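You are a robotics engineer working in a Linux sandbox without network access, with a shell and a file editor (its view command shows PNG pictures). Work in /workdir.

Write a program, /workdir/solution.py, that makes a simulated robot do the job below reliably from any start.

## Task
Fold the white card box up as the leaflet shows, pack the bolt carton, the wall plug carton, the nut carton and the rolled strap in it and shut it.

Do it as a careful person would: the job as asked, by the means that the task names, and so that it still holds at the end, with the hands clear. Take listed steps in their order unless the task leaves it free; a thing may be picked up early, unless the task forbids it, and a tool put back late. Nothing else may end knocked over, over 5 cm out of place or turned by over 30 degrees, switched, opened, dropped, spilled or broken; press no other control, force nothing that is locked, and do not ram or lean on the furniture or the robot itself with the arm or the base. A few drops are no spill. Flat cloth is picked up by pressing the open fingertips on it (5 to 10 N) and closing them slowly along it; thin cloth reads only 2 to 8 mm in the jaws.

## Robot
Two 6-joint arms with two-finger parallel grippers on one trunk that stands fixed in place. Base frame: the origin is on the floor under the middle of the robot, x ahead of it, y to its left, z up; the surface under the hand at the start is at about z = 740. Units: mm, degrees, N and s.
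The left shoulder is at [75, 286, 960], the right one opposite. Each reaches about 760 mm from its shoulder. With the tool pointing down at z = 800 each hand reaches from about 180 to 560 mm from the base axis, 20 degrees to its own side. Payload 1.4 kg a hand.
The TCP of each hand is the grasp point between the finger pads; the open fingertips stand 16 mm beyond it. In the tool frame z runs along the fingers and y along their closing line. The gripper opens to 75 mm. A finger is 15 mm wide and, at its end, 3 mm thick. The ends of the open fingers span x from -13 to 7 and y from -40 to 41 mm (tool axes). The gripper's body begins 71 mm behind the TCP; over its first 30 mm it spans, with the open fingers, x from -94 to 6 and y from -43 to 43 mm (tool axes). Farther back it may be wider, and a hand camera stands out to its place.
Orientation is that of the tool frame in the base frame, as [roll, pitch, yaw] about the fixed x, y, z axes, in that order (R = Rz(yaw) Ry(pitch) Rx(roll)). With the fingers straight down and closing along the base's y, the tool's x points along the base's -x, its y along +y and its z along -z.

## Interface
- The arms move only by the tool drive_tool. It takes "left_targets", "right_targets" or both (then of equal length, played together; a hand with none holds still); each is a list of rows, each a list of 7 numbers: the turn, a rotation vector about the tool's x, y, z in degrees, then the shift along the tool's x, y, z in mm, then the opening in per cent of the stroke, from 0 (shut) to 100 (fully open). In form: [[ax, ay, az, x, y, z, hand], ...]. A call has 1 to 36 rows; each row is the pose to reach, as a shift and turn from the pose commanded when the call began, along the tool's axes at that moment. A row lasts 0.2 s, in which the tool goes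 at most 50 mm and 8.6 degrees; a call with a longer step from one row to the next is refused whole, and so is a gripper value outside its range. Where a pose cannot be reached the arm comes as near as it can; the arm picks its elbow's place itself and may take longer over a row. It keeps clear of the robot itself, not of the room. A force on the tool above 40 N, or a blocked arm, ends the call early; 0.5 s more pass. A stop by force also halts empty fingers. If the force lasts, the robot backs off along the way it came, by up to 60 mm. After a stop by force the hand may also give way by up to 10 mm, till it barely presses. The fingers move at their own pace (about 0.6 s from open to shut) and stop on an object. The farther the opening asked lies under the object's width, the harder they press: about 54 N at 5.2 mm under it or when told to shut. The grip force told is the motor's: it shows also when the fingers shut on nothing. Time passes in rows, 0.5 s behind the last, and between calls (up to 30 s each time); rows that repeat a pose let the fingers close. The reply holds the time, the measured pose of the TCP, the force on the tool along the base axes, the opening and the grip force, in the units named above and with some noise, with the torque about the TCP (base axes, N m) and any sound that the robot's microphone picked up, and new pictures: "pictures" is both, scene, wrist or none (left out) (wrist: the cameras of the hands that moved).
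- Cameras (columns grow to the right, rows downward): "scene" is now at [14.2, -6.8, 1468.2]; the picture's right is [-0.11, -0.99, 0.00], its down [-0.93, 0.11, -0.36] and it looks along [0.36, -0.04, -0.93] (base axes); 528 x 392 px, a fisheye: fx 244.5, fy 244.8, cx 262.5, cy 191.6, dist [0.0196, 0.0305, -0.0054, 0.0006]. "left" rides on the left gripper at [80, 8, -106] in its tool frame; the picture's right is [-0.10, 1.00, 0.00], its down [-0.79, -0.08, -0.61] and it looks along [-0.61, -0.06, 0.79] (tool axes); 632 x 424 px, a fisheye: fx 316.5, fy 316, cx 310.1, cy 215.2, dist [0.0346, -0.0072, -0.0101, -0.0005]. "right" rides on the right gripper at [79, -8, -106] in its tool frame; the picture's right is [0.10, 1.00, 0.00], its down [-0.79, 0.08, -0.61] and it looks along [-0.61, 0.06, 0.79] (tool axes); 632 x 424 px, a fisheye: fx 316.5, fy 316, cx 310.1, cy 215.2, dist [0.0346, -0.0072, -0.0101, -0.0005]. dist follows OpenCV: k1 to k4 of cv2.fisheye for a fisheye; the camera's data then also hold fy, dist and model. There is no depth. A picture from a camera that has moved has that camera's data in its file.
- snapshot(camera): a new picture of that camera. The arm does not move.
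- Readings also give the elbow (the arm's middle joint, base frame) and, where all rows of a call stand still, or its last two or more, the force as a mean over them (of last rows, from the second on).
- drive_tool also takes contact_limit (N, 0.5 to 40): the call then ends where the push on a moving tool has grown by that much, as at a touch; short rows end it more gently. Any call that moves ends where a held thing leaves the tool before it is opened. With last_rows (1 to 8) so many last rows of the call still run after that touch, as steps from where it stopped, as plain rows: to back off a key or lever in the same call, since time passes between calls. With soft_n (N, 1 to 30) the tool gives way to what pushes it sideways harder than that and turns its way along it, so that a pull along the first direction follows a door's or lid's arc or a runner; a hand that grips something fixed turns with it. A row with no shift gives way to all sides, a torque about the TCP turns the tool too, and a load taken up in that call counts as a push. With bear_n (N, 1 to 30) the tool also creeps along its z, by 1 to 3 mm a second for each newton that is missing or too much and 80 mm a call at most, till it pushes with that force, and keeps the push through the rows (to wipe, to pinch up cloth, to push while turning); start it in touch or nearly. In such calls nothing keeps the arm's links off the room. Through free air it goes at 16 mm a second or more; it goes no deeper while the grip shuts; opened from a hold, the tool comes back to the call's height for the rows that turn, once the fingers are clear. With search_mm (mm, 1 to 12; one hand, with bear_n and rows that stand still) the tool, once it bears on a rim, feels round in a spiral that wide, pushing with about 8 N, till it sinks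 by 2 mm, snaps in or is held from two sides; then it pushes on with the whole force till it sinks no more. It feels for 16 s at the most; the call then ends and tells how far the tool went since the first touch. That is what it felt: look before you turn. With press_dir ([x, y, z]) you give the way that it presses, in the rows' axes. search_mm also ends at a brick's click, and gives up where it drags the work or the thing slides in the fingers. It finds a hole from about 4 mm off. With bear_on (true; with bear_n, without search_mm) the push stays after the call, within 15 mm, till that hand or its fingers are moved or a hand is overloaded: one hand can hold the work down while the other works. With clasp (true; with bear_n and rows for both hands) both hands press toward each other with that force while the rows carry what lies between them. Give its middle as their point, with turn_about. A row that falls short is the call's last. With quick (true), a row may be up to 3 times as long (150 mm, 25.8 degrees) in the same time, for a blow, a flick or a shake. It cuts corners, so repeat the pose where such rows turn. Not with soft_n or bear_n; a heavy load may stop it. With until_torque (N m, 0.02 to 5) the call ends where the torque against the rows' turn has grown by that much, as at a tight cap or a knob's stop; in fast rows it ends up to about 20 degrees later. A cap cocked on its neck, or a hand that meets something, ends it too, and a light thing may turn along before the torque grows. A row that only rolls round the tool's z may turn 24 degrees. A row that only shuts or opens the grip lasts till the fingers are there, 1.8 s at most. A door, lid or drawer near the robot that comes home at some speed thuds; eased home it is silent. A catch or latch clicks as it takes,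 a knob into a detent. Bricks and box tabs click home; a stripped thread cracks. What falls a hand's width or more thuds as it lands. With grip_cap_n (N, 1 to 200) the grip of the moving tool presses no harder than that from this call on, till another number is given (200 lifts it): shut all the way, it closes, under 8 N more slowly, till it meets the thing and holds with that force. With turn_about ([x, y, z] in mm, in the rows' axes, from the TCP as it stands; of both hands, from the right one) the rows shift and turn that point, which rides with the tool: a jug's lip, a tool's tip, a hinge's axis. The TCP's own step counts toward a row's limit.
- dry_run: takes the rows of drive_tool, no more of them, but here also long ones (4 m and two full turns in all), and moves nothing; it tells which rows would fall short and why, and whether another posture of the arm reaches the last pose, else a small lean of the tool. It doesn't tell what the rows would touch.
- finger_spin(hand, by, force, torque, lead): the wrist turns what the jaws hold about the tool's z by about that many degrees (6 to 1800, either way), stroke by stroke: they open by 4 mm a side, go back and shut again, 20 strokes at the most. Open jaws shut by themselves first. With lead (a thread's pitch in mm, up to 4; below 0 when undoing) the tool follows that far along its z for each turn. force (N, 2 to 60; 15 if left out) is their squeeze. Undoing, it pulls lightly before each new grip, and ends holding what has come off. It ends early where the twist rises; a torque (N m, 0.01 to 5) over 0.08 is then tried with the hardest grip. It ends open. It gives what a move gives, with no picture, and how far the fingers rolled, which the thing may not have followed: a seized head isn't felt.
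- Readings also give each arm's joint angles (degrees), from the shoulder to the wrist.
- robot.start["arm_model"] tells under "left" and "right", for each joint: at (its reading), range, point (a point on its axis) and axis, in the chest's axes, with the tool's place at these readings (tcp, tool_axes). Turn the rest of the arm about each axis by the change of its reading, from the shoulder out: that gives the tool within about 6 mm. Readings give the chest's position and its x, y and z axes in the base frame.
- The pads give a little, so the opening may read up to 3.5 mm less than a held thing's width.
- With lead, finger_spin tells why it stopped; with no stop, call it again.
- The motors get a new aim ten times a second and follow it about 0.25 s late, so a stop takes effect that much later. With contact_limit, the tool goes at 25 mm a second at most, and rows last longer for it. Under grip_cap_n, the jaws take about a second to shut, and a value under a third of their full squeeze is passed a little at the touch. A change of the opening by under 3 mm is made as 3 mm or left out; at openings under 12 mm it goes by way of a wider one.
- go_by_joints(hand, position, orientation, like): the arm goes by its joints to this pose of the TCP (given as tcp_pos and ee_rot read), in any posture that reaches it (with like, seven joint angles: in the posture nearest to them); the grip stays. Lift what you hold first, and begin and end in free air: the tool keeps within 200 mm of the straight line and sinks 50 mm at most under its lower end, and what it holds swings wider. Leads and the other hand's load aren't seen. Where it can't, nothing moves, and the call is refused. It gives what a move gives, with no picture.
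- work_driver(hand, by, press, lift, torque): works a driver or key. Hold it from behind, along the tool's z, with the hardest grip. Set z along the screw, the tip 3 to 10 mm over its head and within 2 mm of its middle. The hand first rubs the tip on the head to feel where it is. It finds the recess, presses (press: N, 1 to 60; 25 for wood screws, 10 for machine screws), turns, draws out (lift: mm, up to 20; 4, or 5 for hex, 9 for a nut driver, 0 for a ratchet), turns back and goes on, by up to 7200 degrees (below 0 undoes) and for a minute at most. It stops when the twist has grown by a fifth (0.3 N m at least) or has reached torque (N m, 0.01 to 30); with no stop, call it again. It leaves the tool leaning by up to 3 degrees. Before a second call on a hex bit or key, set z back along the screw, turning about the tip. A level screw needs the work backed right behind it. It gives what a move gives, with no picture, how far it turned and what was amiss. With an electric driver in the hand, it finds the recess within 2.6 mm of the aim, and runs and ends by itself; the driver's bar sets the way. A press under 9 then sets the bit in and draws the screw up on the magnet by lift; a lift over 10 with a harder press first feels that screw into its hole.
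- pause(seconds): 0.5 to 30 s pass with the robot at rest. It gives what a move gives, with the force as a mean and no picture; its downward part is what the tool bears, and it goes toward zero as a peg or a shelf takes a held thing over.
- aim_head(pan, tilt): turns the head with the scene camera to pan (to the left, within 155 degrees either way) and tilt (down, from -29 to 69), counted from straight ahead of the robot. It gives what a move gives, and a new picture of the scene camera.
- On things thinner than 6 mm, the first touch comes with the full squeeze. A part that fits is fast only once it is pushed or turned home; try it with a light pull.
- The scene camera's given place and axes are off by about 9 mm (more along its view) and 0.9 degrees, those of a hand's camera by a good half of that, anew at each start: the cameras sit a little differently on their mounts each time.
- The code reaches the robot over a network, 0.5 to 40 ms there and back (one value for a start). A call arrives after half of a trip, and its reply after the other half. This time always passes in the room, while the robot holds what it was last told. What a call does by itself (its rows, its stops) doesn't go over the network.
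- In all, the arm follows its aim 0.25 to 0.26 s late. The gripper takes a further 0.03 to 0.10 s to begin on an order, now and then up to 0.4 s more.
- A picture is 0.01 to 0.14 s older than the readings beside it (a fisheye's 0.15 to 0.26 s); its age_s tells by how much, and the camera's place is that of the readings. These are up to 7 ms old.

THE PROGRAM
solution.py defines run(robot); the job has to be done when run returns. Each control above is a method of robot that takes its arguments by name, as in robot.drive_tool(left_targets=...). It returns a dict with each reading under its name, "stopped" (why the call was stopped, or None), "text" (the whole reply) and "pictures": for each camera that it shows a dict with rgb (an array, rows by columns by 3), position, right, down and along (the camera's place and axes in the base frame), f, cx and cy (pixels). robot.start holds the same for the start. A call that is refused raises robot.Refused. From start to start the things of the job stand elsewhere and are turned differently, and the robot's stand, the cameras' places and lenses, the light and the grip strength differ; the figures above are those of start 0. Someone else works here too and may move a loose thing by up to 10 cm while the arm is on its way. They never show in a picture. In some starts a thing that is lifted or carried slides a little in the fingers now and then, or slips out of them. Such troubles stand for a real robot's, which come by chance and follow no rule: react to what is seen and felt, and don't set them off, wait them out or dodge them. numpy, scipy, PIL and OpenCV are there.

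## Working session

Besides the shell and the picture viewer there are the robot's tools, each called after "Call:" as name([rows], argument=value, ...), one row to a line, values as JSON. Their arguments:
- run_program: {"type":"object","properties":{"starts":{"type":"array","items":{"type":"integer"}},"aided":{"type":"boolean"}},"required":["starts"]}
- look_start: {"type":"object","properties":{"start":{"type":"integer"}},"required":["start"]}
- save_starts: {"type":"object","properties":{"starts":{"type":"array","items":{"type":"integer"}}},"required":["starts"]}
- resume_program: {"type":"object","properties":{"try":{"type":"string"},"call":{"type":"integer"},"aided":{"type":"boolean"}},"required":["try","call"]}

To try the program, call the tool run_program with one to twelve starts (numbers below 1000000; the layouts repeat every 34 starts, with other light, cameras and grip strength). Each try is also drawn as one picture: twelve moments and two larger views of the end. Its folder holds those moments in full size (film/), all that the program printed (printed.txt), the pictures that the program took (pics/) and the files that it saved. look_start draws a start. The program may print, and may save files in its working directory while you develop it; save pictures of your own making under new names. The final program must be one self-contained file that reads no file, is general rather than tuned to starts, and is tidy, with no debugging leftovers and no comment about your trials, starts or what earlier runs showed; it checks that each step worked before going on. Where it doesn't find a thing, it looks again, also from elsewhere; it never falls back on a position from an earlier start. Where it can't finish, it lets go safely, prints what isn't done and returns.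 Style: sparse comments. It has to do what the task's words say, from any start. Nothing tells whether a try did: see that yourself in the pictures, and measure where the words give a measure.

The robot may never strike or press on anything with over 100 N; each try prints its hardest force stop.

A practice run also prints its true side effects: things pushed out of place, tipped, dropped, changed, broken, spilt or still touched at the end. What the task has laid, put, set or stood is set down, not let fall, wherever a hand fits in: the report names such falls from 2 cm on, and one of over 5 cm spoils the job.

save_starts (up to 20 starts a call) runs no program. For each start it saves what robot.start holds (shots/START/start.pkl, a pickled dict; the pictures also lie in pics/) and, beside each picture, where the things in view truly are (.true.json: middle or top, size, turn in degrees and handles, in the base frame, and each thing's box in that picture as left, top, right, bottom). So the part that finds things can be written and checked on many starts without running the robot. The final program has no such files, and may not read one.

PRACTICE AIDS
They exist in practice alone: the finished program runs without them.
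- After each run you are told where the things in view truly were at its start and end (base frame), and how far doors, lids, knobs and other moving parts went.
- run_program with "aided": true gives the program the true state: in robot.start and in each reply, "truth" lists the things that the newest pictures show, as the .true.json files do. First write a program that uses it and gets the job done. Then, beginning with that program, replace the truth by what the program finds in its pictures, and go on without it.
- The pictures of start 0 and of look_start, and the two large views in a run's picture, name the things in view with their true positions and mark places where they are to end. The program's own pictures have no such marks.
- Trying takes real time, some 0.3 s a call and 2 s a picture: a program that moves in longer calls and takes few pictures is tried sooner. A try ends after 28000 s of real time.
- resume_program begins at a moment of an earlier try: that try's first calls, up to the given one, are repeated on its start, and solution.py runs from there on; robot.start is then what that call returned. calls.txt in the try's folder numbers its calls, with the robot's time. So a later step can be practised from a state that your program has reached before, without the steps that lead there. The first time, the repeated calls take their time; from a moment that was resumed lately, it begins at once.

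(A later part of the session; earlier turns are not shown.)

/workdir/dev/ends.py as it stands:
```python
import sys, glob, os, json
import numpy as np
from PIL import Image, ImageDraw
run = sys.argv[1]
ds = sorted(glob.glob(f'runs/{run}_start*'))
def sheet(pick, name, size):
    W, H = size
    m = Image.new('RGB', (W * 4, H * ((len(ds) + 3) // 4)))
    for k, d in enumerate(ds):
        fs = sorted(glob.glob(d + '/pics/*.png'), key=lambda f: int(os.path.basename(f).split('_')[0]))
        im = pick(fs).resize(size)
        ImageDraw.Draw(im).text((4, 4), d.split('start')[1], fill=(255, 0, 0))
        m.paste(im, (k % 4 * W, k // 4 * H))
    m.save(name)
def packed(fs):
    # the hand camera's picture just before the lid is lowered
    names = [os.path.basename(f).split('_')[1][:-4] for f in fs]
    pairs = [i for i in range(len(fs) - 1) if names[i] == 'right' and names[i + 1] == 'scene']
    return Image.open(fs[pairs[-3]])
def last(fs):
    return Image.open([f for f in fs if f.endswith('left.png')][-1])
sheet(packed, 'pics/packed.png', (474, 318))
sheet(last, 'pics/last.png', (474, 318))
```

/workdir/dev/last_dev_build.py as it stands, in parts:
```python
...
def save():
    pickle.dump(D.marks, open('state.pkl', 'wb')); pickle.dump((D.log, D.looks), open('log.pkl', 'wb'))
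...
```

View /workdir/pics/both.png

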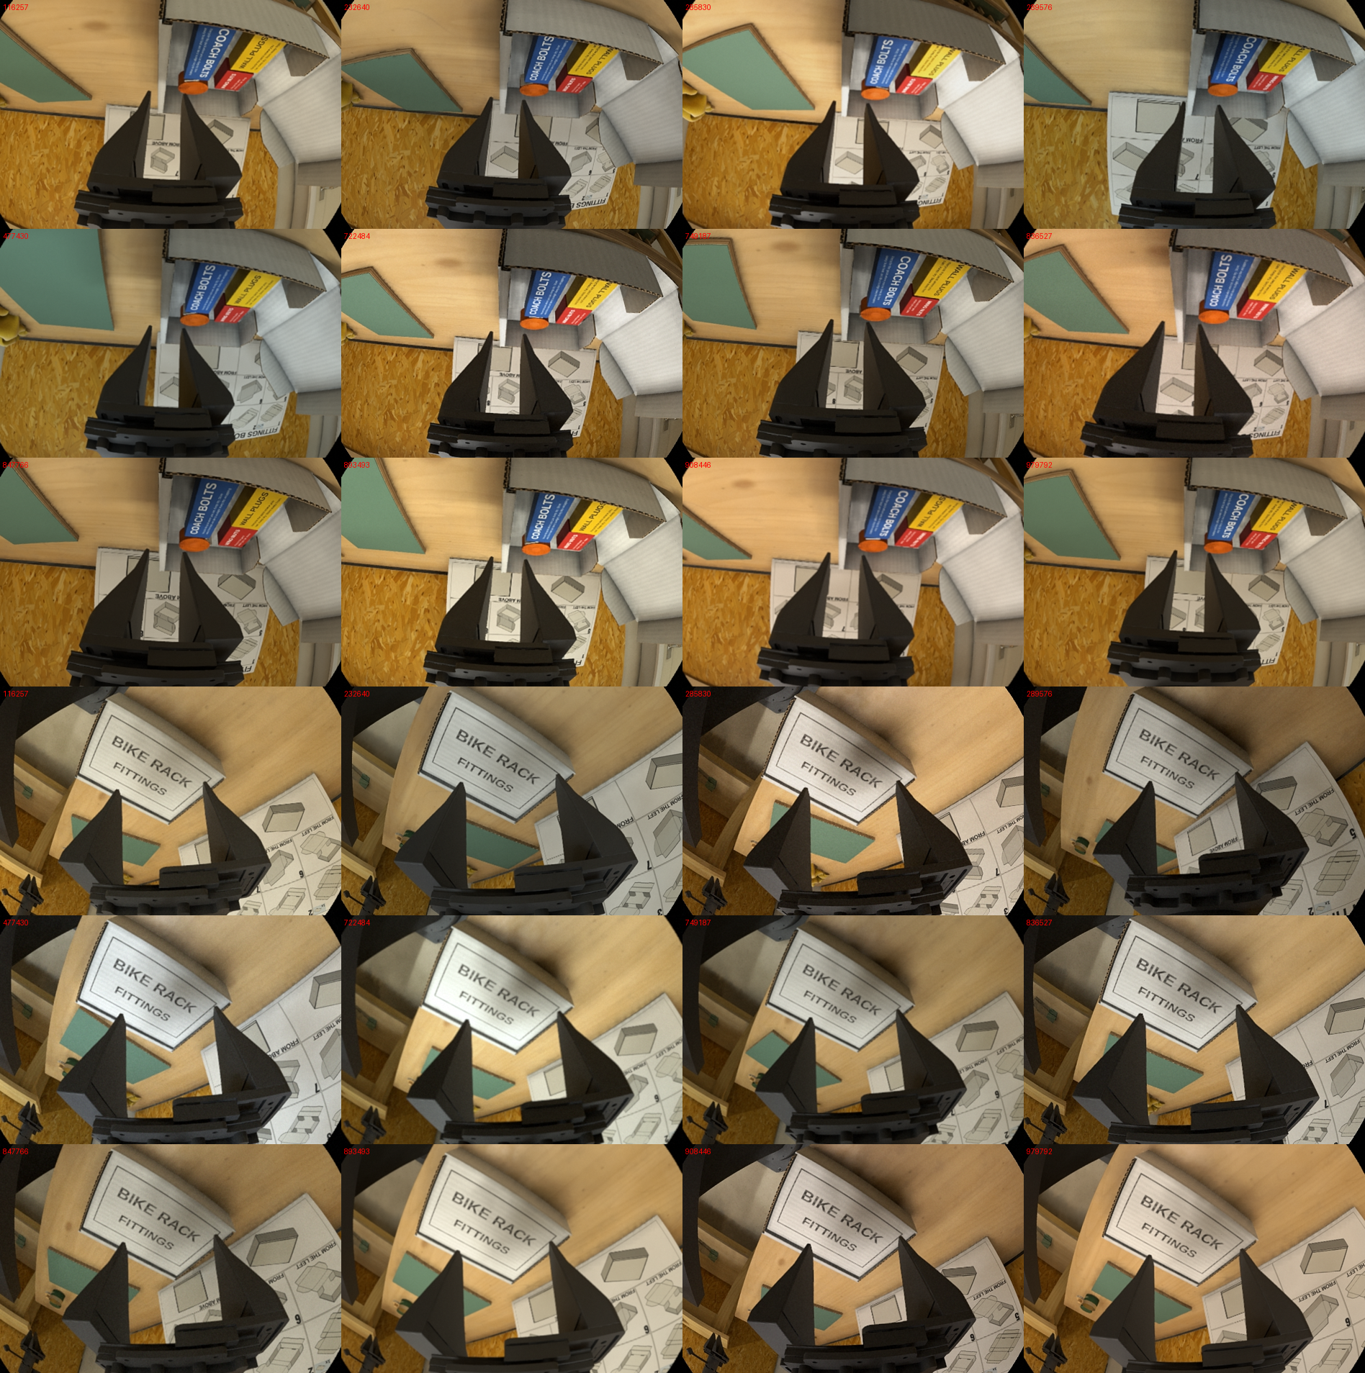

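Call:
run_program(starts=[296564,647757,717137,441702,74953,804536,601615,888781,608833,659941,31684,592402])

```text
start 296564: the program ran to its end; ended at 936 s after 447 calls; force stops 0; side effects: none; picture: runs/137_start296564/film.png
truly, at the start (base frame, mm): white card box middle [516.0, -6.0, 741.0], turned 20.0 degrees; bolt carton middle [696.0, -264.0, 763.0], turned -77.0 degrees; white card box inside top [515.0, -4.0, 743.0], turned 20.0 degrees; wall plug carton middle [630.0, -300.0, 763.0], turned -77.0 degrees; nut carton middle [548.0, -268.0, 763.0], turned -77.0 degrees; rolled strap middle [506.0, -354.0, 763.0], turned -77.0 degrees; white card box left back ear middle [360.0, 47.0, 741.0], turned to 0.0 degrees (shut 90.0, open 0.0); white card box left lid wing middle [336.0, 147.0, 741.0], turned to 0.0 degrees (shut 90.0, open 0.0); white card box left side middle [395.0, -49.0, 741.0], turned to 0.0 degrees (shut 90.0, open 0.0); white card box back wall middle [480.0, 91.0, 741.0], turned to -0.0 degrees (shut 90.0, open 0.0); white card box lid middle [447.0, 184.0, 741.0], turned to -0.0 degrees (shut 90.0, open 0.0); white card box left front ear middle [431.0, -146.0, 741.0], turned to -0.0 degrees (shut 90.0, open 0.0); white card box lid flap middle [415.0, 271.0, 741.0], turned to 0.0 degrees (shut 90.0, open 0.0); wax pad middle [430.0, -538.0, 750.0], turned -90.0 degrees; wax tin middle [470.0, -465.0, 761.0], turned -90.0 degrees; white card box front wall middle [551.0, -103.0, 741.0], turned to -0.0 degrees (shut 90.0, open 0.0)
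truly, at the end (base frame, mm): wax pad middle [430.0, -538.0, 750.0], turned -90.0 degrees; wax tin middle [470.0, -465.0, 761.0], turned -90.0 degrees; wax tin lid middle [470.0, -610.0, 746.0], turned -90.0 degrees; white card box back wall middle [459.0, 253.0, 768.0], turned to 87.7 degrees (shut 90.0, open 0.0); white card box left lid wing middle [366.0, 172.0, 773.0], turned to 88.0 degrees (shut 90.0, open 0.0); white card box left side middle [363.0, 168.0, 768.0], turned to 89.4 degrees (shut 90.0, open 0.0); white card box lid middle [464.0, 182.0, 794.0], turned to 93.0 degrees (shut 90.0, open 0.0); duster middle [670.0, -546.0, 762.0], its own corners [[746.0, -624.0, 741.0], [777.0, -512.0, 743.0], [623.0, -488.0, 741.0], [598.0, -679.0, 741.0]], 28% lying open; fittings board middle [594.0, -288.0, 746.0], turned -77.0 degrees
truly, parts that move: white card box left back ear turns from 90 (shut) to 0 (open) degrees: 0 at the start, -4.9 to 152.8 on the way, 89.7 at the end; white card box left lid wing turns from 90 (shut) to 0 (open) degrees: 0 at the start, 0 to 145.1 on the way, 88 at the end; white card box left side turns from 90 (shut) to 0 (open) degrees: 0 at the start, 0 to 137 on the way, 89.4 at the end; white card box back wall turns from 90 (shut) to 0 (open) degrees: -0 at the start, -1.3 to 90.5 on the way, 87.7 at the end; white card box lid turns from 90 (shut) to 0 (open) degrees: -0 at the start, -2.6 to 93 on the way, 93 at the end; white card box left front ear turns from 90 (shut) to 0 (open) degrees: -0 at the start, -4.9 to 151.7 on the way, 89.6 at the end; white card box lid flap turns from 90 (shut) to 0 (open) degrees: 0 at the start, -11.2 to 105.3 on the way, 86.8 at the end; white card box front wall turns from 90 (shut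) to 0 (open) degrees: -0 at the start, -3.7 to 90.5 on the way, 89.5 at the end

start 647757: the program ran to its end; ended at 863 s after 408 calls; force stops 0; side effects: none; picture: runs/137_start647757/film.png
truly, at the start (base frame, mm): white card box middle [379.0, 165.0, 741.0], turned -2.0 degrees; bolt carton middle [469.0, -197.0, 763.0], turned 101.0 degrees; white card box inside top [379.0, 167.0, 743.0], turned -2.0 degrees; wall plug carton middle [536.0, -163.0, 763.0], turned 101.0 degrees; nut carton middle [617.0, -198.0, 763.0], turned 101.0 degrees; rolled strap middle [662.0, -112.0, 763.0], turned 101.0 degrees; white card box left side middle [250.0, 169.0, 741.0], turned to -0.0 degrees (shut 90.0, open 0.0); white card box left front ear middle [248.0, 66.0, 741.0], turned to -0.0 degrees (shut 90.0, open 0.0); white card box front wall middle [376.0, 62.0, 741.0], turned to -0.0 degrees (shut 90.0, open 0.0); white card box wall top middle [375.0, 32.0, 741.0], turned to -0.0 degrees (shut 90.0, open 0.0); white card box inner wall middle [374.0, 3.0, 741.0], turned to -0.0 degrees (shut 90.0, open 0.0); white card box left back ear middle [253.0, 271.0, 741.0], turned to 0.0 degrees (shut 90.0, open 0.0); white card box back wall middle [381.0, 268.0, 741.0], turned to -0.0 degrees (shut 90.0, open 0.0); wax tin lid middle [370.0, -460.0, 746.0], turned -90.0 degrees; wax pad middle [330.0, -388.0, 750.0], turned -90.0 degrees; white card box right side middle [507.0, 162.0, 741.0], turned to 0.0 degrees (shut 90.0, open 0.0)
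truly, at the end (base frame, mm): wax tin lid middle [370.0, -460.0, 746.0], turned -90.0 degrees; wax pad middle [330.0, -388.0, 750.0], turned -90.0 degrees; wax tin middle [370.0, -315.0, 761.0], turned -90.0 degrees; white card box back wall middle [405.0, 243.0, 768.0], turned to 88.8 degrees (shut 90.0, open 0.0); duster middle [570.0, -396.0, 762.0], its own corners [[646.0, -474.0, 741.0], [677.0, -361.0, 743.0], [523.0, -338.0, 741.0], [499.0, -528.0, 741.0]], 28% lying open; white card box left lid wing middle [315.0, 160.0, 773.0], turned to 88.0 degrees (shut 90.0, open 0.0); white card box lid middle [412.0, 172.0, 793.0], turned to 92.1 degrees (shut 90.0, open 0.0); white card box left side middle [311.0, 156.0, 768.0], turned to 89.4 degrees (shut 90.0, open 0.0); white card box right side middle [514.0, 177.0, 768.0], turned to 89.4 degrees (shut 90.0, open 0.0)
truly, parts that move: white card box left side turns from 90 (shut) to 0 (open) degrees: -0 at the start, -0 to 140.6 on the way, 89.4 at the end; white card box left front ear turns from 90 (shut) to 0 (open) degrees: -0 at the start, -12.4 to 151.6 on the way, 89.6 at the end; white card box front wall turns from 90 (shut) to 0 (open) degrees: -0 at the start, -3.2 to 90.5 on the way, 89.5 at the end; white card box wall top turns from 90 (shut) to 0 (open) degrees: -0 at the start, -0 to 97.1 on the way, 85.7 at the end; white card box inner wall turns from 90 (shut) to 0 (open) degrees: -0 at the start, -0 to 108.9 on the way, 93.5 at the end; white card box left back ear turns from 90 (shut) to 0 (open) degrees: 0 at the start, -12.4 to 152.5 on the way, 89.8 at the end; white card box back wall turns from 90 (shut) to 0 (open) degrees: -0 at the start, -1.3 to 90.5 on the way, 88.8 at the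 end; white card box right side turns from 90 (shut) to 0 (open) degrees: 0 at the start, 0 to 142.5 on the way, 89.4 at the end

start 717137: the program ran to its end; ended at 850 s after 404 calls; force stops 1, the hardest at 40 N; side effects: none; picture: runs/137_start717137/film.png
truly, at the start (base frame, mm): white card box middle [438.0, 267.0, 741.0], turned 6.0 degrees; bolt carton middle [363.0, -94.0, 763.0], turned 102.0 degrees; white card box inside top [438.0, 269.0, 743.0], turned 6.0 degrees; wall plug carton middle [430.0, -59.0, 763.0], turned 102.0 degrees; nut carton middle [511.0, -93.0, 763.0], turned 102.0 degrees; rolled strap middle [555.0, -7.0, 763.0], turned 102.0 degrees; white card box left front ear middle [322.0, 151.0, 741.0], turned to -0.0 degrees (shut 90.0, open 0.0); white card box left side middle [311.0, 253.0, 741.0], turned to 0.0 degrees (shut 90.0, open 0.0); white card box front wall middle [450.0, 164.0, 741.0], turned to -0.0 degrees (shut 90.0, open 0.0); white card box wall top middle [453.0, 135.0, 741.0], turned to -0.0 degrees (shut 90.0, open 0.0); white card box inner wall middle [456.0, 106.0, 741.0], turned to -0.0 degrees (shut 90.0, open 0.0); wax tin lid middle [370.0, -410.0, 746.0], turned -90.0 degrees; wax pad middle [330.0, -338.0, 750.0], turned -90.0 degrees; white card box left back ear middle [300.0, 355.0, 741.0], turned to 0.0 degrees (shut 90.0, open 0.0); white card box back wall middle [427.0, 370.0, 741.0], turned to -0.0 degrees (shut 90.0, open 0.0); wax tin middle [370.0, -265.0, 761.0], turned -90.0 degrees
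truly, at the end (base frame, mm): wax tin lid middle [370.0, -410.0, 746.0], turned -90.0 degrees; wax pad middle [330.0, -338.0, 750.0], turned -90.0 degrees; wax tin middle [370.0, -265.0, 761.0], turned -90.0 degrees; white card box back wall middle [390.0, 253.0, 768.0], turned to 89.4 degrees (shut 90.0, open 0.0); duster middle [570.0, -346.0, 762.0], its own corners [[646.0, -424.0, 741.0], [677.0, -311.0, 743.0], [523.0, -288.0, 741.0], [499.0, -478.0, 741.0]], 28% lying open; white card box left lid wing middle [302.0, 168.0, 771.0], turned to 88.0 degrees (shut 90.0, open 0.0); white card box lid middle [399.0, 183.0, 792.0], turned to 92.8 degrees (shut 90.0, open 0.0); white card box left side middle [299.0, 165.0, 768.0], turned to 89.6 degrees (shut 90.0, open 0.0); white card box right side middle [501.0, 190.0, 768.0], turned to 89.6 degrees (shut 90.0, open 0.0)
truly, parts that move: white card box left front ear turns from 90 (shut) to 0 (open) degrees: -0 at the start, -10 to 151.8 on the way, 89.6 at the end; white card box left side turns from 90 (shut) to 0 (open) degrees: 0 at the start, 0 to 139.5 on the way, 89.6 at the end; white card box front wall turns from 90 (shut) to 0 (open) degrees: -0 at the start, -4.1 to 90.5 on the way, 89.5 at the end; white card box wall top turns from 90 (shut) to 0 (open) degrees: -0 at the start, -0.6 to 97.1 on the way, 86.5 at the end; white card box inner wall turns from 90 (shut) to 0 (open) degrees: -0 at the start, -1.6 to 110.2 on the way, 92.7 at the end; white card box left back ear turns from 90 (shut) to 0 (open) degrees: 0 at the start, -10 to 152.1 on the way, 91.1 at the end; white card box back wall turns from 90 (shut) to 0 (open) degrees: -0 at the start, -1.3 to 90.5 on the way, 89.4 at the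 end; white card box left lid wing turns from 90 (shut) to 0 (open) degrees: 0 at the start, 0 to 144.8 on the way, 88 at the end

start 441702: the program ran to its end; ended at 888 s after 427 calls; force stops 1, the hardest at 40 N; side effects: none; picture: runs/137_start441702/film.png
truly, at the start (base frame, mm): white card box middle [430.0, 139.0, 741.0], turned 2.0 degrees; bolt carton middle [522.0, -155.0, 763.0], turned 106.0 degrees; white card box inside top [430.0, 141.0, 743.0], turned 2.0 degrees; wall plug carton middle [586.0, -115.0, 763.0], turned 106.0 degrees; nut carton middle [669.0, -143.0, 763.0], turned 106.0 degrees; rolled strap middle [707.0, -54.0, 763.0], turned 106.0 degrees; white card box left side middle [302.0, 134.0, 741.0], turned to -0.0 degrees (shut 90.0, open 0.0); white card box left front ear middle [306.0, 31.0, 741.0], turned to -0.0 degrees (shut 90.0, open 0.0); white card box front wall middle [434.0, 36.0, 741.0], turned to -0.0 degrees (shut 90.0, open 0.0); white card box left back ear middle [298.0, 236.0, 741.0], turned to 0.0 degrees (shut 90.0, open 0.0); white card box wall top middle [436.0, 6.0, 741.0], turned to -0.0 degrees (shut 90.0, open 0.0); white card box inner wall middle [437.0, -23.0, 741.0], turned to -0.0 degrees (shut 90.0, open 0.0); white card box back wall middle [426.0, 242.0, 741.0], turned to -0.0 degrees (shut 90.0, open 0.0); wax tin middle [420.0, -315.0, 761.0], turned -90.0 degrees; white card box left lid wing middle [305.0, 339.0, 741.0], turned to 0.0 degrees (shut 90.0, open 0.0); white card box right side middle [558.0, 144.0, 741.0], turned to 0.0 degrees (shut 90.0, open 0.0)
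truly, at the end (base frame, mm): wax tin lid middle [420.0, -460.0, 746.0], turned -90.0 degrees; wax pad middle [380.0, -388.0, 750.0], turned -90.0 degrees; wax tin middle [420.0, -315.0, 761.0], turned -90.0 degrees; white card box back wall middle [404.0, 256.0, 768.0], turned to 88.6 degrees (shut 90.0, open 0.0); duster middle [620.0, -396.0, 762.0], its own corners [[696.0, -474.0, 741.0], [727.0, -362.0, 743.0], [573.0, -338.0, 741.0], [548.0, -529.0, 741.0]], 28% lying open; white card box left lid wing middle [317.0, 170.0, 773.0], turned to 88.0 degrees (shut 90.0, open 0.0); white card box lid middle [413.0, 186.0, 793.0], turned to 92.7 degrees (shut 90.0, open 0.0); white card box left side middle [313.0, 166.0, 768.0], turned to 89.4 degrees (shut 90.0, open 0.0); white card box right side middle [515.0, 193.0, 768.0], turned to 89.4 degrees (shut 90.0, open 0.0)
truly, parts that move: white card box left side turns from 90 (shut) to 0 (open) degrees: -0 at the start, -0 to 138.5 on the way, 89.4 at the end; white card box left front ear turns from 90 (shut) to 0 (open) degrees: -0 at the start, -8 to 151.8 on the way, 89.6 at the end; white card box front wall turns from 90 (shut) to 0 (open) degrees: -0 at the start, -4.8 to 90.5 on the way, 89.5 at the end; white card box left back ear turns from 90 (shut) to 0 (open) degrees: 0 at the start, -8 to 151.9 on the way, 90.5 at the end; white card box wall top turns from 90 (shut) to 0 (open) degrees: -0 at the start, -0.1 to 98 on the way, 86.4 at the end; white card box inner wall turns from 90 (shut) to 0 (open) degrees: -0 at the start, -0 to 109 on the way, 92.8 at the end; white card box back wall turns from 90 (shut) to 0 (open) degrees: -0 at the start, -1.4 to 90.5 on the way, 88.6 at the end;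 white card box left lid wing turns from 90 (shut) to 0 (open) degrees: 0 at the start, 0 to 145.8 on the way, 88 at the end

start 74953: the program ran to its end; ended at 934 s after 451 calls; force stops 0; side effects: none; picture: runs/137_start74953/film.png
truly, at the start (base frame, mm): white card box middle [378.0, 173.0, 741.0], turned 0.0 degrees; bolt carton middle [559.0, -213.0, 763.0], turned -97.0 degrees; white card box inside top [378.0, 175.0, 743.0], turned 0.0 degrees; wall plug carton middle [484.0, -224.0, 763.0], turned -97.0 degrees; nut carton middle [418.0, -166.0, 763.0], turned -97.0 degrees; rolled strap middle [349.0, -234.0, 763.0], turned -97.0 degrees; wax tin lid middle [370.0, -510.0, 746.0], turned -90.0 degrees; white card box front wall middle [379.0, 70.0, 741.0], turned to -0.0 degrees (shut 90.0, open 0.0); white card box left front ear middle [251.0, 69.0, 741.0], turned to -0.0 degrees (shut 90.0, open 0.0); white card box wall top middle [379.0, 40.0, 741.0], turned to -0.0 degrees (shut 90.0, open 0.0); wax pad middle [330.0, -438.0, 750.0], turned -90.0 degrees; white card box left side middle [250.0, 172.0, 741.0], turned to -0.0 degrees (shut 90.0, open 0.0); white card box inner wall middle [379.0, 11.0, 741.0], turned to -0.0 degrees (shut 90.0, open 0.0); wax tin middle [370.0, -365.0, 761.0], turned -90.0 degrees; white card box back wall middle [377.0, 276.0, 741.0], turned to -0.0 degrees (shut 90.0, open 0.0); white card box right front ear middle [507.0, 72.0, 741.0], turned to -0.0 degrees (shut 90.0, open 0.0)
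truly, at the end (base frame, mm): wax tin lid middle [370.0, -510.0, 746.0], turned -90.0 degrees; wax pad middle [330.0, -438.0, 750.0], turned -90.0 degrees; wax tin middle [370.0, -365.0, 761.0], turned -90.0 degrees; duster middle [570.0, -446.0, 762.0], its own corners [[646.0, -524.0, 741.0], [677.0, -412.0, 743.0], [523.0, -388.0, 741.0], [498.0, -579.0, 741.0]], 28% lying open; white card box back wall middle [407.0, 258.0, 768.0], turned to 88.0 degrees (shut 90.0, open 0.0); white card box left lid wing middle [317.0, 175.0, 772.0], turned to 88.0 degrees (shut 90.0, open 0.0); white card box lid middle [414.0, 188.0, 792.0], turned to 93.8 degrees (shut 90.0, open 0.0); white card box left side middle [314.0, 171.0, 768.0], turned to 89.6 degrees (shut 90.0, open 0.0); fittings board middle [455.0, -200.0, 746.0], turned -97.0 degrees; white card box right side middle [516.0, 191.0, 768.0], turned to 89.6 degrees (shut 90.0, open 0.0)
truly, parts that move: white card box front wall turns from 90 (shut) to 0 (open) degrees: -0 at the start, -4.9 to 90.5 on the way, 89.5 at the end; white card box left front ear turns from 90 (shut) to 0 (open) degrees: -0 at the start, -9.4 to 152.3 on the way, 89.6 at the end; white card box wall top turns from 90 (shut) to 0 (open) degrees: -0 at the start, -0.1 to 97.2 on the way, 87.1 at the end; white card box left side turns from 90 (shut) to 0 (open) degrees: -0 at the start, -0 to 139.2 on the way, 89.6 at the end; white card box inner wall turns from 90 (shut) to 0 (open) degrees: -0 at the start, -1 to 109.3 on the way, 92.1 at the end; white card box back wall turns from 90 (shut) to 0 (open) degrees: -0 at the start, -1.4 to 90.5 on the way, 88 at the end; white card box right front ear turns from 90 (shut) to 0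 (open) degrees: -0 at the start, -16 to 151.8 on the way, 89.6 at the end; white card box lid flap turns from 90 (shut) to 0 (open) degrees: 0 at the start, -12.5 to 109.3 on the way, 86 at the end

start 804536: the program ran to its end; ended at 871 s after 405 calls; force stops 0; side effects: none; picture: runs/137_start804536/film.png
truly, at the start (base frame, mm): white card box middle [488.0, 113.0, 741.0], turned 12.0 degrees; bolt carton middle [652.0, -263.0, 763.0], turned -101.0 degrees; white card box inside top [488.0, 115.0, 743.0], turned 12.0 degrees; wall plug carton middle [577.0, -269.0, 763.0], turned -101.0 degrees; nut carton middle [515.0, -206.0, 763.0], turned -101.0 degrees; rolled strap middle [441.0, -268.0, 763.0], turned -101.0 degrees; white card box left side middle [363.0, 87.0, 741.0], turned to -0.0 degrees (shut 90.0, open 0.0); white card box left front ear middle [384.0, -13.0, 741.0], turned to -0.0 degrees (shut 90.0, open 0.0); white card box left back ear middle [342.0, 188.0, 741.0], turned to 0.0 degrees (shut 90.0, open 0.0); white card box front wall middle [509.0, 12.0, 741.0], turned to -0.0 degrees (shut 90.0, open 0.0); wax pad middle [430.0, -488.0, 750.0], turned -90.0 degrees; white card box wall top middle [515.0, -17.0, 741.0], turned to -0.0 degrees (shut 90.0, open 0.0); white card box left lid wing middle [332.0, 290.0, 741.0], turned to 0.0 degrees (shut 90.0, open 0.0); white card box inner wall middle [521.0, -46.0, 741.0], turned to -0.0 degrees (shut 90.0, open 0.0); white card box back wall middle [467.0, 214.0, 741.0], turned to -0.0 degrees (shut 90.0, open 0.0); wax tin middle [470.0, -415.0, 761.0], turned -90.0 degrees
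truly, at the end (base frame, mm): wax pad middle [430.0, -488.0, 750.0], turned -90.0 degrees; wax tin lid middle [470.0, -560.0, 746.0], turned -90.0 degrees; wax tin middle [470.0, -415.0, 761.0], turned -90.0 degrees; white card box back wall middle [452.0, 256.0, 768.0], turned to 88.4 degrees (shut 90.0, open 0.0); white card box left lid wing middle [360.0, 175.0, 773.0], turned to 88.0 degrees (shut 90.0, open 0.0); white card box left side middle [356.0, 171.0, 768.0], turned to 89.5 degrees (shut 90.0, open 0.0); white card box lid middle [457.0, 185.0, 793.0], turned to 92.8 degrees (shut 90.0, open 0.0); duster middle [670.0, -496.0, 762.0], its own corners [[746.0, -574.0, 741.0], [777.0, -462.0, 743.0], [623.0, -438.0, 741.0], [598.0, -629.0, 741.0]], 28% lying open; fittings board middle [549.0, -243.0, 746.0], turned -101.0 degrees
truly, parts that move: white card box left side turns from 90 (shut) to 0 (open) degrees: -0 at the start, -0 to 134.4 on the way, 89.5 at the end; white card box left front ear turns from 90 (shut) to 0 (open) degrees: -0 at the start, -0.5 to 151.7 on the way, 89.6 at the end; white card box left back ear turns from 90 (shut) to 0 (open) degrees: 0 at the start, -0.4 to 152.4 on the way, 90.5 at the end; white card box front wall turns from 90 (shut) to 0 (open) degrees: -0 at the start, -4.5 to 90.5 on the way, 89.5 at the end; white card box wall top turns from 90 (shut) to 0 (open) degrees: -0 at the start, -0.1 to 95.7 on the way, 85.8 at the end; white card box left lid wing turns from 90 (shut) to 0 (open) degrees: 0 at the start, 0 to 145.6 on the way, 88 at the end; white card box inner wall turns from 90 (shut) to 0 (open) degrees: -0 at the start, -0.1 to 109.9 on the way, 93.4 at the end; white card box back wall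 turns from 90 (shut) to 0 (open) degrees: -0 at the start, -1.4 to 90.5 on the way, 88.4 at the end

start 601615: the program ran to its end; ended at 904 s after 421 calls; force stops 0; side effects: none; picture: runs/137_start601615/film.png
truly, at the start (base frame, mm): white card box middle [483.0, 52.0, 741.0], turned -6.0 degrees; bolt carton middle [651.0, -266.0, 763.0], turned -99.0 degrees; white card box inside top [483.0, 53.0, 743.0], turned -6.0 degrees; wall plug carton middle [575.0, -275.0, 763.0], turned -99.0 degrees; nut carton middle [512.0, -215.0, 763.0], turned -99.0 degrees; rolled strap middle [440.0, -280.0, 763.0], turned -99.0 degrees; white card box left side middle [356.0, 65.0, 741.0], turned to 0.0 degrees (shut 90.0, open 0.0); white card box left front ear middle [345.0, -37.0, 741.0], turned to -0.0 degrees (shut 90.0, open 0.0); white card box left back ear middle [367.0, 167.0, 741.0], turned to 0.0 degrees (shut 90.0, open 0.0); white card box front wall middle [472.0, -51.0, 741.0], turned to -0.0 degrees (shut 90.0, open 0.0); white card box wall top middle [469.0, -81.0, 741.0], turned to -0.0 degrees (shut 90.0, open 0.0); white card box inner wall middle [465.0, -110.0, 741.0], turned to -0.0 degrees (shut 90.0, open 0.0); wax tin middle [420.0, -415.0, 761.0], turned -90.0 degrees; white card box back wall middle [494.0, 154.0, 741.0], turned to -0.0 degrees (shut 90.0, open 0.0); white card box left lid wing middle [389.0, 268.0, 741.0], turned to 0.0 degrees (shut 90.0, open 0.0); wax pad middle [380.0, -488.0, 750.0], turned -90.0 degrees
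truly, at the end (base frame, mm): wax pad middle [380.0, -488.0, 750.0], turned -90.0 degrees; wax tin lid middle [420.0, -560.0, 746.0], turned -90.0 degrees; wax tin middle [420.0, -415.0, 761.0], turned -90.0 degrees; white card box back wall middle [407.0, 241.0, 768.0], turned to 89.8 degrees (shut 90.0, open 0.0); duster middle [620.0, -496.0, 762.0], its own corners [[696.0, -574.0, 741.0], [727.0, -462.0, 743.0], [573.0, -438.0, 741.0], [548.0, -629.0, 741.0]], 28% lying open; white card box left lid wing middle [316.0, 159.0, 772.0], turned to 88.0 degrees (shut 90.0, open 0.0); white card box lid middle [413.0, 170.0, 793.0], turned to 91.7 degrees (shut 90.0, open 0.0); white card box left side middle [312.0, 157.0, 768.0], turned to 89.4 degrees (shut 90.0, open 0.0); fittings board middle [547.0, -250.0, 746.0], turned -99.0 degrees; white card box right side middle [515.0, 172.0, 768.0], turned to 89.4 degrees (shut 90.0, open 0.0)
truly, parts that move: white card box left side turns from 90 (shut) to 0 (open) degrees: 0 at the start, 0 to 136.8 on the way, 89.4 at the end; white card box left front ear turns from 90 (shut) to 0 (open) degrees: -0 at the start, -4.4 to 151.7 on the way, 89.6 at the end; white card box left back ear turns from 90 (shut) to 0 (open) degrees: 0 at the start, -4.4 to 152.7 on the way, 91.5 at the end; white card box front wall turns from 90 (shut) to 0 (open) degrees: -0 at the start, -7.5 to 91.4 on the way, 89.5 at the end; white card box wall top turns from 90 (shut) to 0 (open) degrees: -0 at the start, -0.1 to 91.2 on the way, 83.5 at the end; white card box inner wall turns from 90 (shut) to 0 (open) degrees: -0 at the start, -0 to 109.9 on the way, 95.6 at the end; white card box back wall turns from 90 (shut) to 0 (open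) degrees: -0 at the start, -1.4 to 90.5 on the way, 89.8 at the end; white card box left lid wing turns from 90 (shut) to 0 (open) degrees: 0 at the start, 0 to 145.4 on the way, 88 at the end

start 888781: the program ran to its end; ended at 915 s after 428 calls; force stops 0; side effects: none; picture: runs/137_start888781/film.png
truly, at the start (base frame, mm): white card box middle [335.0, 207.0, 741.0], turned -1.0 degrees; bolt carton middle [433.0, -134.0, 763.0], turned 95.0 degrees; white card box inside top [335.0, 209.0, 743.0], turned -1.0 degrees; wall plug carton middle [504.0, -108.0, 763.0], turned 95.0 degrees; nut carton middle [580.0, -152.0, 763.0], turned 95.0 degrees; rolled strap middle [635.0, -72.0, 763.0], turned 95.0 degrees; white card box front wall middle [333.0, 104.0, 741.0], turned to -0.0 degrees (shut 90.0, open 0.0); white card box back wall middle [336.0, 311.0, 741.0], turned to -0.0 degrees (shut 90.0, open 0.0); white card box right side middle [463.0, 205.0, 741.0], turned to 0.0 degrees (shut 90.0, open 0.0); white card box wall top middle [333.0, 74.0, 741.0], turned to -0.0 degrees (shut 90.0, open 0.0); white card box left side middle [207.0, 209.0, 741.0], turned to -0.0 degrees (shut 90.0, open 0.0); white card box right front ear middle [461.0, 103.0, 741.0], turned to -0.0 degrees (shut 90.0, open 0.0); white card box inner wall middle [332.0, 45.0, 741.0], turned to -0.0 degrees (shut 90.0, open 0.0); wax tin lid middle [320.0, -460.0, 746.0], turned -90.0 degrees; white card box right back ear middle [464.0, 308.0, 741.0], turned to 0.0 degrees (shut 90.0, open 0.0); white card box left front ear middle [205.0, 107.0, 741.0], turned to -0.0 degrees (shut 90.0, open 0.0)
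truly, at the end (base frame, mm): wax tin lid middle [320.0, -460.0, 746.0], turned -90.0 degrees; wax pad middle [280.0, -388.0, 750.0], turned -90.0 degrees; wax tin middle [320.0, -315.0, 761.0], turned -90.0 degrees; duster middle [520.0, -396.0, 762.0], its own corners [[596.0, -474.0, 741.0], [627.0, -361.0, 743.0], [473.0, -338.0, 741.0], [449.0, -529.0, 741.0]], 28% lying open; white card box back wall middle [400.0, 239.0, 768.0], turned to 88.1 degrees (shut 90.0, open 0.0); white card box lid middle [408.0, 168.0, 792.0], turned to 93.7 degrees (shut 90.0, open 0.0); white card box left lid wing middle [311.0, 155.0, 772.0], turned to 88.0 degrees (shut 90.0, open 0.0); white card box left side middle [307.0, 151.0, 768.0], turned to 89.6 degrees (shut 90.0, open 0.0); white card box right side middle [510.0, 173.0, 768.0], turned to 89.6 degrees (shut 90.0, open 0.0)
truly, parts that move: white card box front wall turns from 90 (shut) to 0 (open) degrees: -0 at the start, -2.7 to 90.5 on the way, 89.5 at the end; white card box back wall turns from 90 (shut) to 0 (open) degrees: -0 at the start, -1.4 to 90.5 on the way, 88.1 at the end; white card box right side turns from 90 (shut) to 0 (open) degrees: 0 at the start, 0 to 141.3 on the way, 89.6 at the end; white card box wall top turns from 90 (shut) to 0 (open) degrees: -0 at the start, -0.3 to 95.2 on the way, 85.1 at the end; white card box left side turns from 90 (shut) to 0 (open) degrees: -0 at the start, -0 to 138.3 on the way, 89.6 at the end; white card box right front ear turns from 90 (shut) to 0 (open) degrees: -0 at the start, -13.8 to 151.5 on the way, 89.6 at the end; white card box inner wall turns from 90 (shut) to 0 (open) degrees: -0 at the start, -0 to 110.1 on the way, 94.1 at the end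; white card box right back ear turns from 90 (shut) to 0 (open) degrees: 0 at the start, -13.7 to 151.5 on the way, 89.4 at the end

start 608833: the program ran to its end; ended at 892 s after 414 calls; force stops 0; side effects: none; picture: runs/137_start608833/film.png
truly, at the start (base frame, mm): white card box middle [470.0, 57.0, 741.0], turned 13.0 degrees; bolt carton middle [614.0, -279.0, 763.0], turned -89.0 degrees; white card box inside top [469.0, 59.0, 743.0], turned 13.0 degrees; wall plug carton middle [542.0, -300.0, 763.0], turned -89.0 degrees; nut carton middle [469.0, -252.0, 763.0], turned -89.0 degrees; rolled strap middle [409.0, -328.0, 763.0], turned -89.0 degrees; white card box left side middle [345.0, 29.0, 741.0], turned to 0.0 degrees (shut 90.0, open 0.0); white card box left back ear middle [322.0, 129.0, 741.0], turned to 0.0 degrees (shut 90.0, open 0.0); white card box left front ear middle [367.0, -71.0, 741.0], turned to -0.0 degrees (shut 90.0, open 0.0); white card box left lid wing middle [311.0, 231.0, 741.0], turned to 0.0 degrees (shut 90.0, open 0.0); white card box back wall middle [447.0, 158.0, 741.0], turned to -0.0 degrees (shut 90.0, open 0.0); white card box front wall middle [492.0, -44.0, 741.0], turned to -0.0 degrees (shut 90.0, open 0.0); fittings board middle [509.0, -281.0, 746.0], turned -89.0 degrees; white card box wall top middle [499.0, -73.0, 741.0], turned to -0.0 degrees (shut 90.0, open 0.0); white card box inner wall middle [505.0, -101.0, 741.0], turned to -0.0 degrees (shut 90.0, open 0.0); white card box lid middle [426.0, 254.0, 741.0], turned to 0.0 degrees (shut 90.0, open 0.0)
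truly, at the end (base frame, mm): wax pad middle [380.0, -538.0, 750.0], turned -90.0 degrees; wax tin middle [420.0, -465.0, 761.0], turned -90.0 degrees; wax tin lid middle [420.0, -610.0, 746.0], turned -90.0 degrees; white card box back wall middle [398.0, 265.0, 768.0], turned to 87.7 degrees (shut 90.0, open 0.0); fittings board middle [510.0, -281.0, 746.0], turned -89.0 degrees; duster middle [620.0, -546.0, 762.0], its own corners [[696.0, -624.0, 741.0], [727.0, -512.0, 743.0], [573.0, -488.0, 741.0], [548.0, -679.0, 741.0]], 28% lying open; white card box left lid wing middle [313.0, 177.0, 773.0], turned to 88.0 degrees (shut 90.0, open 0.0); white card box lid middle [409.0, 195.0, 793.0], turned to 93.4 degrees (shut 90.0, open 0.0); white card box left side middle [310.0, 172.0, 768.0], turned to 89.5 degrees (shut 90.0, open 0.0); white card box right side middle [511.0, 204.0, 768.0], turned to 89.5 degrees (shut 90.0, open 0.0)
truly, parts that move: white card box left side turns from 90 (shut) to 0 (open) degrees: 0 at the start, 0 to 141.2 on the way, 89.5 at the end; white card box left back ear turns from 90 (shut) to 0 (open) degrees: 0 at the start, -13.6 to 151.8 on the way, 89.6 at the end; white card box left front ear turns from 90 (shut) to 0 (open) degrees: -0 at the start, -13.6 to 151.8 on the way, 89.6 at the end; white card box left lid wing turns from 90 (shut) to 0 (open) degrees: 0 at the start, 0 to 145.2 on the way, 88 at the end; white card box back wall turns from 90 (shut) to 0 (open) degrees: -0 at the start, -1.3 to 90.5 on the way, 87.7 at the end; white card box front wall turns from 90 (shut) to 0 (open) degrees: -0 at the start, -3.3 to 90.5 on the way, 89.5 at the end; white card box wall top turns from 90 (shut) to 0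 (open) degrees: -0 at the start, -0.1 to 97.3 on the way, 86.4 at the end; white card box inner wall turns from 90 (shut) to 0 (open) degrees: -0 at the start, -0.1 to 109.3 on the way, 92.8 at the end

start 659941: the program ran to its end; ended at 876 s after 415 calls; force stops 0; side effects: none; picture: runs/137_start659941/film.png
truly, at the start (base frame, mm): white card box middle [439.0, 238.0, 741.0], turned 1.0 degrees; bolt carton middle [625.0, -117.0, 763.0], turned -106.0 degrees; white card box inside top [439.0, 240.0, 743.0], turned 1.0 degrees; wall plug carton middle [550.0, -117.0, 763.0], turned -106.0 degrees; nut carton middle [494.0, -49.0, 763.0], turned -106.0 degrees; rolled strap middle [415.0, -104.0, 763.0], turned -106.0 degrees; white card box left side middle [311.0, 236.0, 741.0], turned to -0.0 degrees (shut 90.0, open 0.0); white card box left front ear middle [313.0, 133.0, 741.0], turned to -0.0 degrees (shut 90.0, open 0.0); white card box left back ear middle [309.0, 338.0, 741.0], turned to 0.0 degrees (shut 90.0, open 0.0); white card box front wall middle [441.0, 135.0, 741.0], turned to -0.0 degrees (shut 90.0, open 0.0); white card box back wall middle [437.0, 341.0, 741.0], turned to -0.0 degrees (shut 90.0, open 0.0); white card box wall top middle [442.0, 105.0, 741.0], turned to -0.0 degrees (shut 90.0, open 0.0); wax tin lid middle [420.0, -410.0, 746.0], turned -90.0 degrees; white card box inner wall middle [442.0, 76.0, 741.0], turned to -0.0 degrees (shut 90.0, open 0.0); wax pad middle [380.0, -338.0, 750.0], turned -90.0 degrees; white card box left lid wing middle [318.0, 440.0, 741.0], turned to 0.0 degrees (shut 90.0, open 0.0)
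truly, at the end (base frame, mm): wax tin lid middle [420.0, -410.0, 746.0], turned -90.0 degrees; wax pad middle [380.0, -338.0, 750.0], turned -90.0 degrees; white card box back wall middle [409.0, 241.0, 768.0], turned to 87.9 degrees (shut 90.0, open 0.0); wax tin middle [420.0, -265.0, 761.0], turned -90.0 degrees; white card box left lid wing middle [316.0, 160.0, 773.0], turned to 88.0 degrees (shut 90.0, open 0.0); white card box lid middle [414.0, 170.0, 793.0], turned to 92.9 degrees (shut 90.0, open 0.0); white card box left side middle [313.0, 156.0, 768.0], turned to 89.4 degrees (shut 90.0, open 0.0); duster middle [620.0, -346.0, 762.0], its own corners [[696.0, -424.0, 741.0], [727.0, -311.0, 743.0], [573.0, -288.0, 741.0], [549.0, -478.0, 741.0]], 28% lying open; white card box right side middle [516.0, 171.0, 768.0], turned to 89.4 degrees (shut 90.0, open 0.0)
truly, parts that move: white card box left side turns from 90 (shut) to 0 (open) degrees: -0 at the start, -0 to 135.8 on the way, 89.4 at the end; white card box left front ear turns from 90 (shut) to 0 (open) degrees: -0 at the start, -2.7 to 151.9 on the way, 89.6 at the end; white card box left back ear turns from 90 (shut) to 0 (open) degrees: 0 at the start, -2.7 to 152.2 on the way, 89.8 at the end; white card box front wall turns from 90 (shut) to 0 (open) degrees: -0 at the start, -4.4 to 91 on the way, 89.5 at the end; white card box back wall turns from 90 (shut) to 0 (open) degrees: -0 at the start, -1.3 to 90.5 on the way, 87.9 at the end; white card box wall top turns from 90 (shut) to 0 (open) degrees: -0 at the start, -0.2 to 95 on the way, 84.3 at the end; white card box inner wall turns from 90 (shut) to 0 (open) degrees: -0 at the start, -1.4 to 109.3 on the way, 94.9 at the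 end; white card box left lid wing turns from 90 (shut) to 0 (open) degrees: 0 at the start, 0 to 146.3 on the way, 88 at the end

start 31684: the program ran to its end; ended at 865 s after 410 calls; force stops 0; side effects: none; picture: runs/137_start31684/film.png
truly, at the start (base frame, mm): white card box middle [336.0, 129.0, 741.0], turned 0.0 degrees; bolt carton middle [488.0, -203.0, 763.0], turned -98.0 degrees; white card box inside top [336.0, 131.0, 743.0], turned 0.0 degrees; wall plug carton middle [413.0, -212.0, 763.0], turned -98.0 degrees; nut carton middle [349.0, -152.0, 763.0], turned -98.0 degrees; rolled strap middle [277.0, -218.0, 763.0], turned -98.0 degrees; fittings board middle [384.0, -187.0, 746.0], turned -98.0 degrees; white card box front wall middle [335.0, 26.0, 741.0], turned to -0.0 degrees (shut 90.0, open 0.0); white card box wall top middle [335.0, -4.0, 741.0], turned to -0.0 degrees (shut 90.0, open 0.0); white card box inner wall middle [335.0, -33.0, 741.0], turned to -0.0 degrees (shut 90.0, open 0.0); white card box left side middle [208.0, 131.0, 741.0], turned to -0.0 degrees (shut 90.0, open 0.0); white card box left front ear middle [207.0, 28.0, 741.0], turned to -0.0 degrees (shut 90.0, open 0.0); white card box back wall middle [337.0, 233.0, 741.0], turned to -0.0 degrees (shut 90.0, open 0.0); white card box right side middle [464.0, 128.0, 741.0], turned to 0.0 degrees (shut 90.0, open 0.0); white card box right front ear middle [463.0, 26.0, 741.0], turned to -0.0 degrees (shut 90.0, open 0.0); wax tin middle [320.0, -365.0, 761.0], turned -90.0 degrees
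truly, at the end (base frame, mm): wax tin lid middle [320.0, -510.0, 746.0], turned -90.0 degrees; wax pad middle [280.0, -438.0, 750.0], turned -90.0 degrees; wax tin middle [320.0, -365.0, 761.0], turned -90.0 degrees; duster middle [520.0, -446.0, 762.0], its own corners [[596.0, -524.0, 741.0], [627.0, -412.0, 743.0], [473.0, -388.0, 741.0], [448.0, -579.0, 741.0]], 28% lying open; white card box back wall middle [398.0, 255.0, 768.0], turned to 88.1 degrees (shut 90.0, open 0.0); fittings board middle [384.0, -187.0, 746.0], turned -98.0 degrees; white card box left lid wing middle [309.0, 171.0, 772.0], turned to 88.0 degrees (shut 90.0, open 0.0); white card box lid middle [406.0, 185.0, 793.0], turned to 93.3 degrees (shut 90.0, open 0.0); white card box left side middle [305.0, 167.0, 768.0], turned to 89.5 degrees (shut 90.0, open 0.0); white card box right side middle [508.0, 190.0, 768.0], turned to 89.5 degrees (shut 90.0, open 0.0)
truly, parts that move: white card box front wall turns from 90 (shut) to 0 (open) degrees: -0 at the start, -5 to 90.5 on the way, 89.5 at the end; white card box wall top turns from 90 (shut) to 0 (open) degrees: -0 at the start, -0 to 97.7 on the way, 85.9 at the end; white card box inner wall turns from 90 (shut) to 0 (open) degrees: -0 at the start, -0 to 109.7 on the way, 93.3 at the end; white card box left side turns from 90 (shut) to 0 (open) degrees: -0 at the start, -0 to 138.3 on the way, 89.5 at the end; white card box left front ear turns from 90 (shut) to 0 (open) degrees: -0 at the start, -7.4 to 151.8 on the way, 89.6 at the end; white card box back wall turns from 90 (shut) to 0 (open) degrees: -0 at the start, -1.5 to 90.5 on the way, 88.1 at the end; white card box right side turns from 90 (shut) to 0 (open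) degrees: 0 at the start, 0 to 142.8 on the way, 89.5 at the end; white card box right front ear turns from 90 (shut) to 0 (open) degrees: -0 at the start, -18 to 151.4 on the way, 89.6 at the end

start 592402: the program ran to its end; ended at 944 s after 445 calls; force stops 0; side effects: none; picture: runs/137_start592402/film.png
truly, at the start (base frame, mm): white card box middle [447.0, 210.0, 741.0], turned -4.0 degrees; bolt carton middle [502.0, -140.0, 763.0], turned 87.0 degrees; white card box inside top [447.0, 212.0, 743.0], turned -4.0 degrees; wall plug carton middle [576.0, -125.0, 763.0], turned 87.0 degrees; nut carton middle [645.0, -179.0, 763.0], turned 87.0 degrees; rolled strap middle [710.0, -108.0, 763.0], turned 87.0 degrees; white card box left front ear middle [312.0, 117.0, 741.0], turned to -0.0 degrees (shut 90.0, open 0.0); white card box left side middle [319.0, 219.0, 741.0], turned to -0.0 degrees (shut 90.0, open 0.0); white card box front wall middle [440.0, 107.0, 741.0], turned to -0.0 degrees (shut 90.0, open 0.0); white card box wall top middle [438.0, 78.0, 741.0], turned to -0.0 degrees (shut 90.0, open 0.0); white card box inner wall middle [436.0, 48.0, 741.0], turned to -0.0 degrees (shut 90.0, open 0.0); wax pad middle [380.0, -388.0, 750.0], turned -90.0 degrees; wax tin lid middle [420.0, -460.0, 746.0], turned -90.0 degrees; white card box left back ear middle [326.0, 321.0, 741.0], turned to 0.0 degrees (shut 90.0, open 0.0); wax tin middle [420.0, -315.0, 761.0], turned -90.0 degrees; white card box back wall middle [454.0, 313.0, 741.0], turned to -0.0 degrees (shut 90.0, open 0.0)
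truly, at the end (base frame, mm): wax tin lid middle [420.0, -460.0, 746.0], turned -90.0 degrees; wax pad middle [380.0, -388.0, 750.0], turned -90.0 degrees; wax tin middle [420.0, -315.0, 761.0], turned -90.0 degrees; white card box back wall middle [403.0, 245.0, 768.0], turned to 87.9 degrees (shut 90.0, open 0.0); white card box left lid wing middle [314.0, 161.0, 772.0], turned to 88.0 degrees (shut 90.0, open 0.0); white card box lid middle [410.0, 175.0, 792.0], turned to 94.0 degrees (shut 90.0, open 0.0); duster middle [620.0, -396.0, 762.0], its own corners [[696.0, -474.0, 741.0], [727.0, -362.0, 743.0], [573.0, -338.0, 741.0], [548.0, -529.0, 741.0]], 28% lying open; white card box left side middle [310.0, 157.0, 768.0], turned to 89.6 degrees (shut 90.0, open 0.0); white card box right side middle [512.0, 179.0, 768.0], turned to 89.6 degrees (shut 90.0, open 0.0)
truly, parts that move: white card box left front ear turns from 90 (shut) to 0 (open) degrees: -0 at the start, -2.2 to 151.7 on the way, 89.6 at the end; white card box left side turns from 90 (shut) to 0 (open) degrees: -0 at the start, -0 to 135.5 on the way, 89.6 at the end; white card box front wall turns from 90 (shut) to 0 (open) degrees: -0 at the start, -4.1 to 90.6 on the way, 89.5 at the end; white card box wall top turns from 90 (shut) to 0 (open) degrees: -0 at the start, -0.1 to 97 on the way, 86.1 at the end; white card box inner wall turns from 90 (shut) to 0 (open) degrees: -0 at the start, -0 to 110.4 on the way, 93.1 at the end; white card box left back ear turns from 90 (shut) to 0 (open) degrees: 0 at the start, -2.2 to 152.5 on the way, 89.8 at the end; white card box back wall turns from 90 (shut) to 0 (open) degrees: -0 at the start, -1.3 to 90.5 on the way, 87.9 at the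 end; white card box left lid wing turns from 90 (shut) to 0 (open) degrees: 0 at the start, 0 to 145.2 on the way, 88 at the end
```

```bash
cd /workdir && cat runs/137_*/printed.txt | wc -c; python3 dev/ends.py 137; cat > dev/both.py <<'E'
import glob,sys
from PIL import Image
for s in sys.argv[2:]:
    d=f'runs/{sys.argv[1]}_start{s}'
    rows=[l.split() for l in open(d+'/calls.txt')]
    kinds=''.join({'drive_tool':'.','snapshot':'s','pause':'P','aim_head':'H','go_by_joints':'J'}.get(r[3],'?') for r in rows)
    js=[i for i,k in enumerate(kinds) if k=='J']
    print(d,[(i+1,kinds[max(0,i-14):i+4]) for i in js])
a,b=Image.open('pics/packed.png'),Image.open('pics/last.png')
im=Image.new('RGB',(a.width,a.height*2)); im.paste(a,(0,0)); im.paste(b,(0,a.height)); im.resize((int(a.width*.66),int(a.height*2*.66))).save('pics/both.png')
E
python3 dev/both.py 137 717137 441702
```

```text
0
runs/137_start717137 [(30, '.ss..s.P...ss.Js.P'), (53, '.ss.ss.ss.ss..Jss.'), (397, 's......ss.....Jss.'), (401, '...ss.....Jss.Js..')]
runs/137_start441702 [(97, '.P..s...s...s.Js.P'), (102, '...s...s.Js.P.Js..'), (204, '.P............Js..'), (219, 's.............Jss.')]
```

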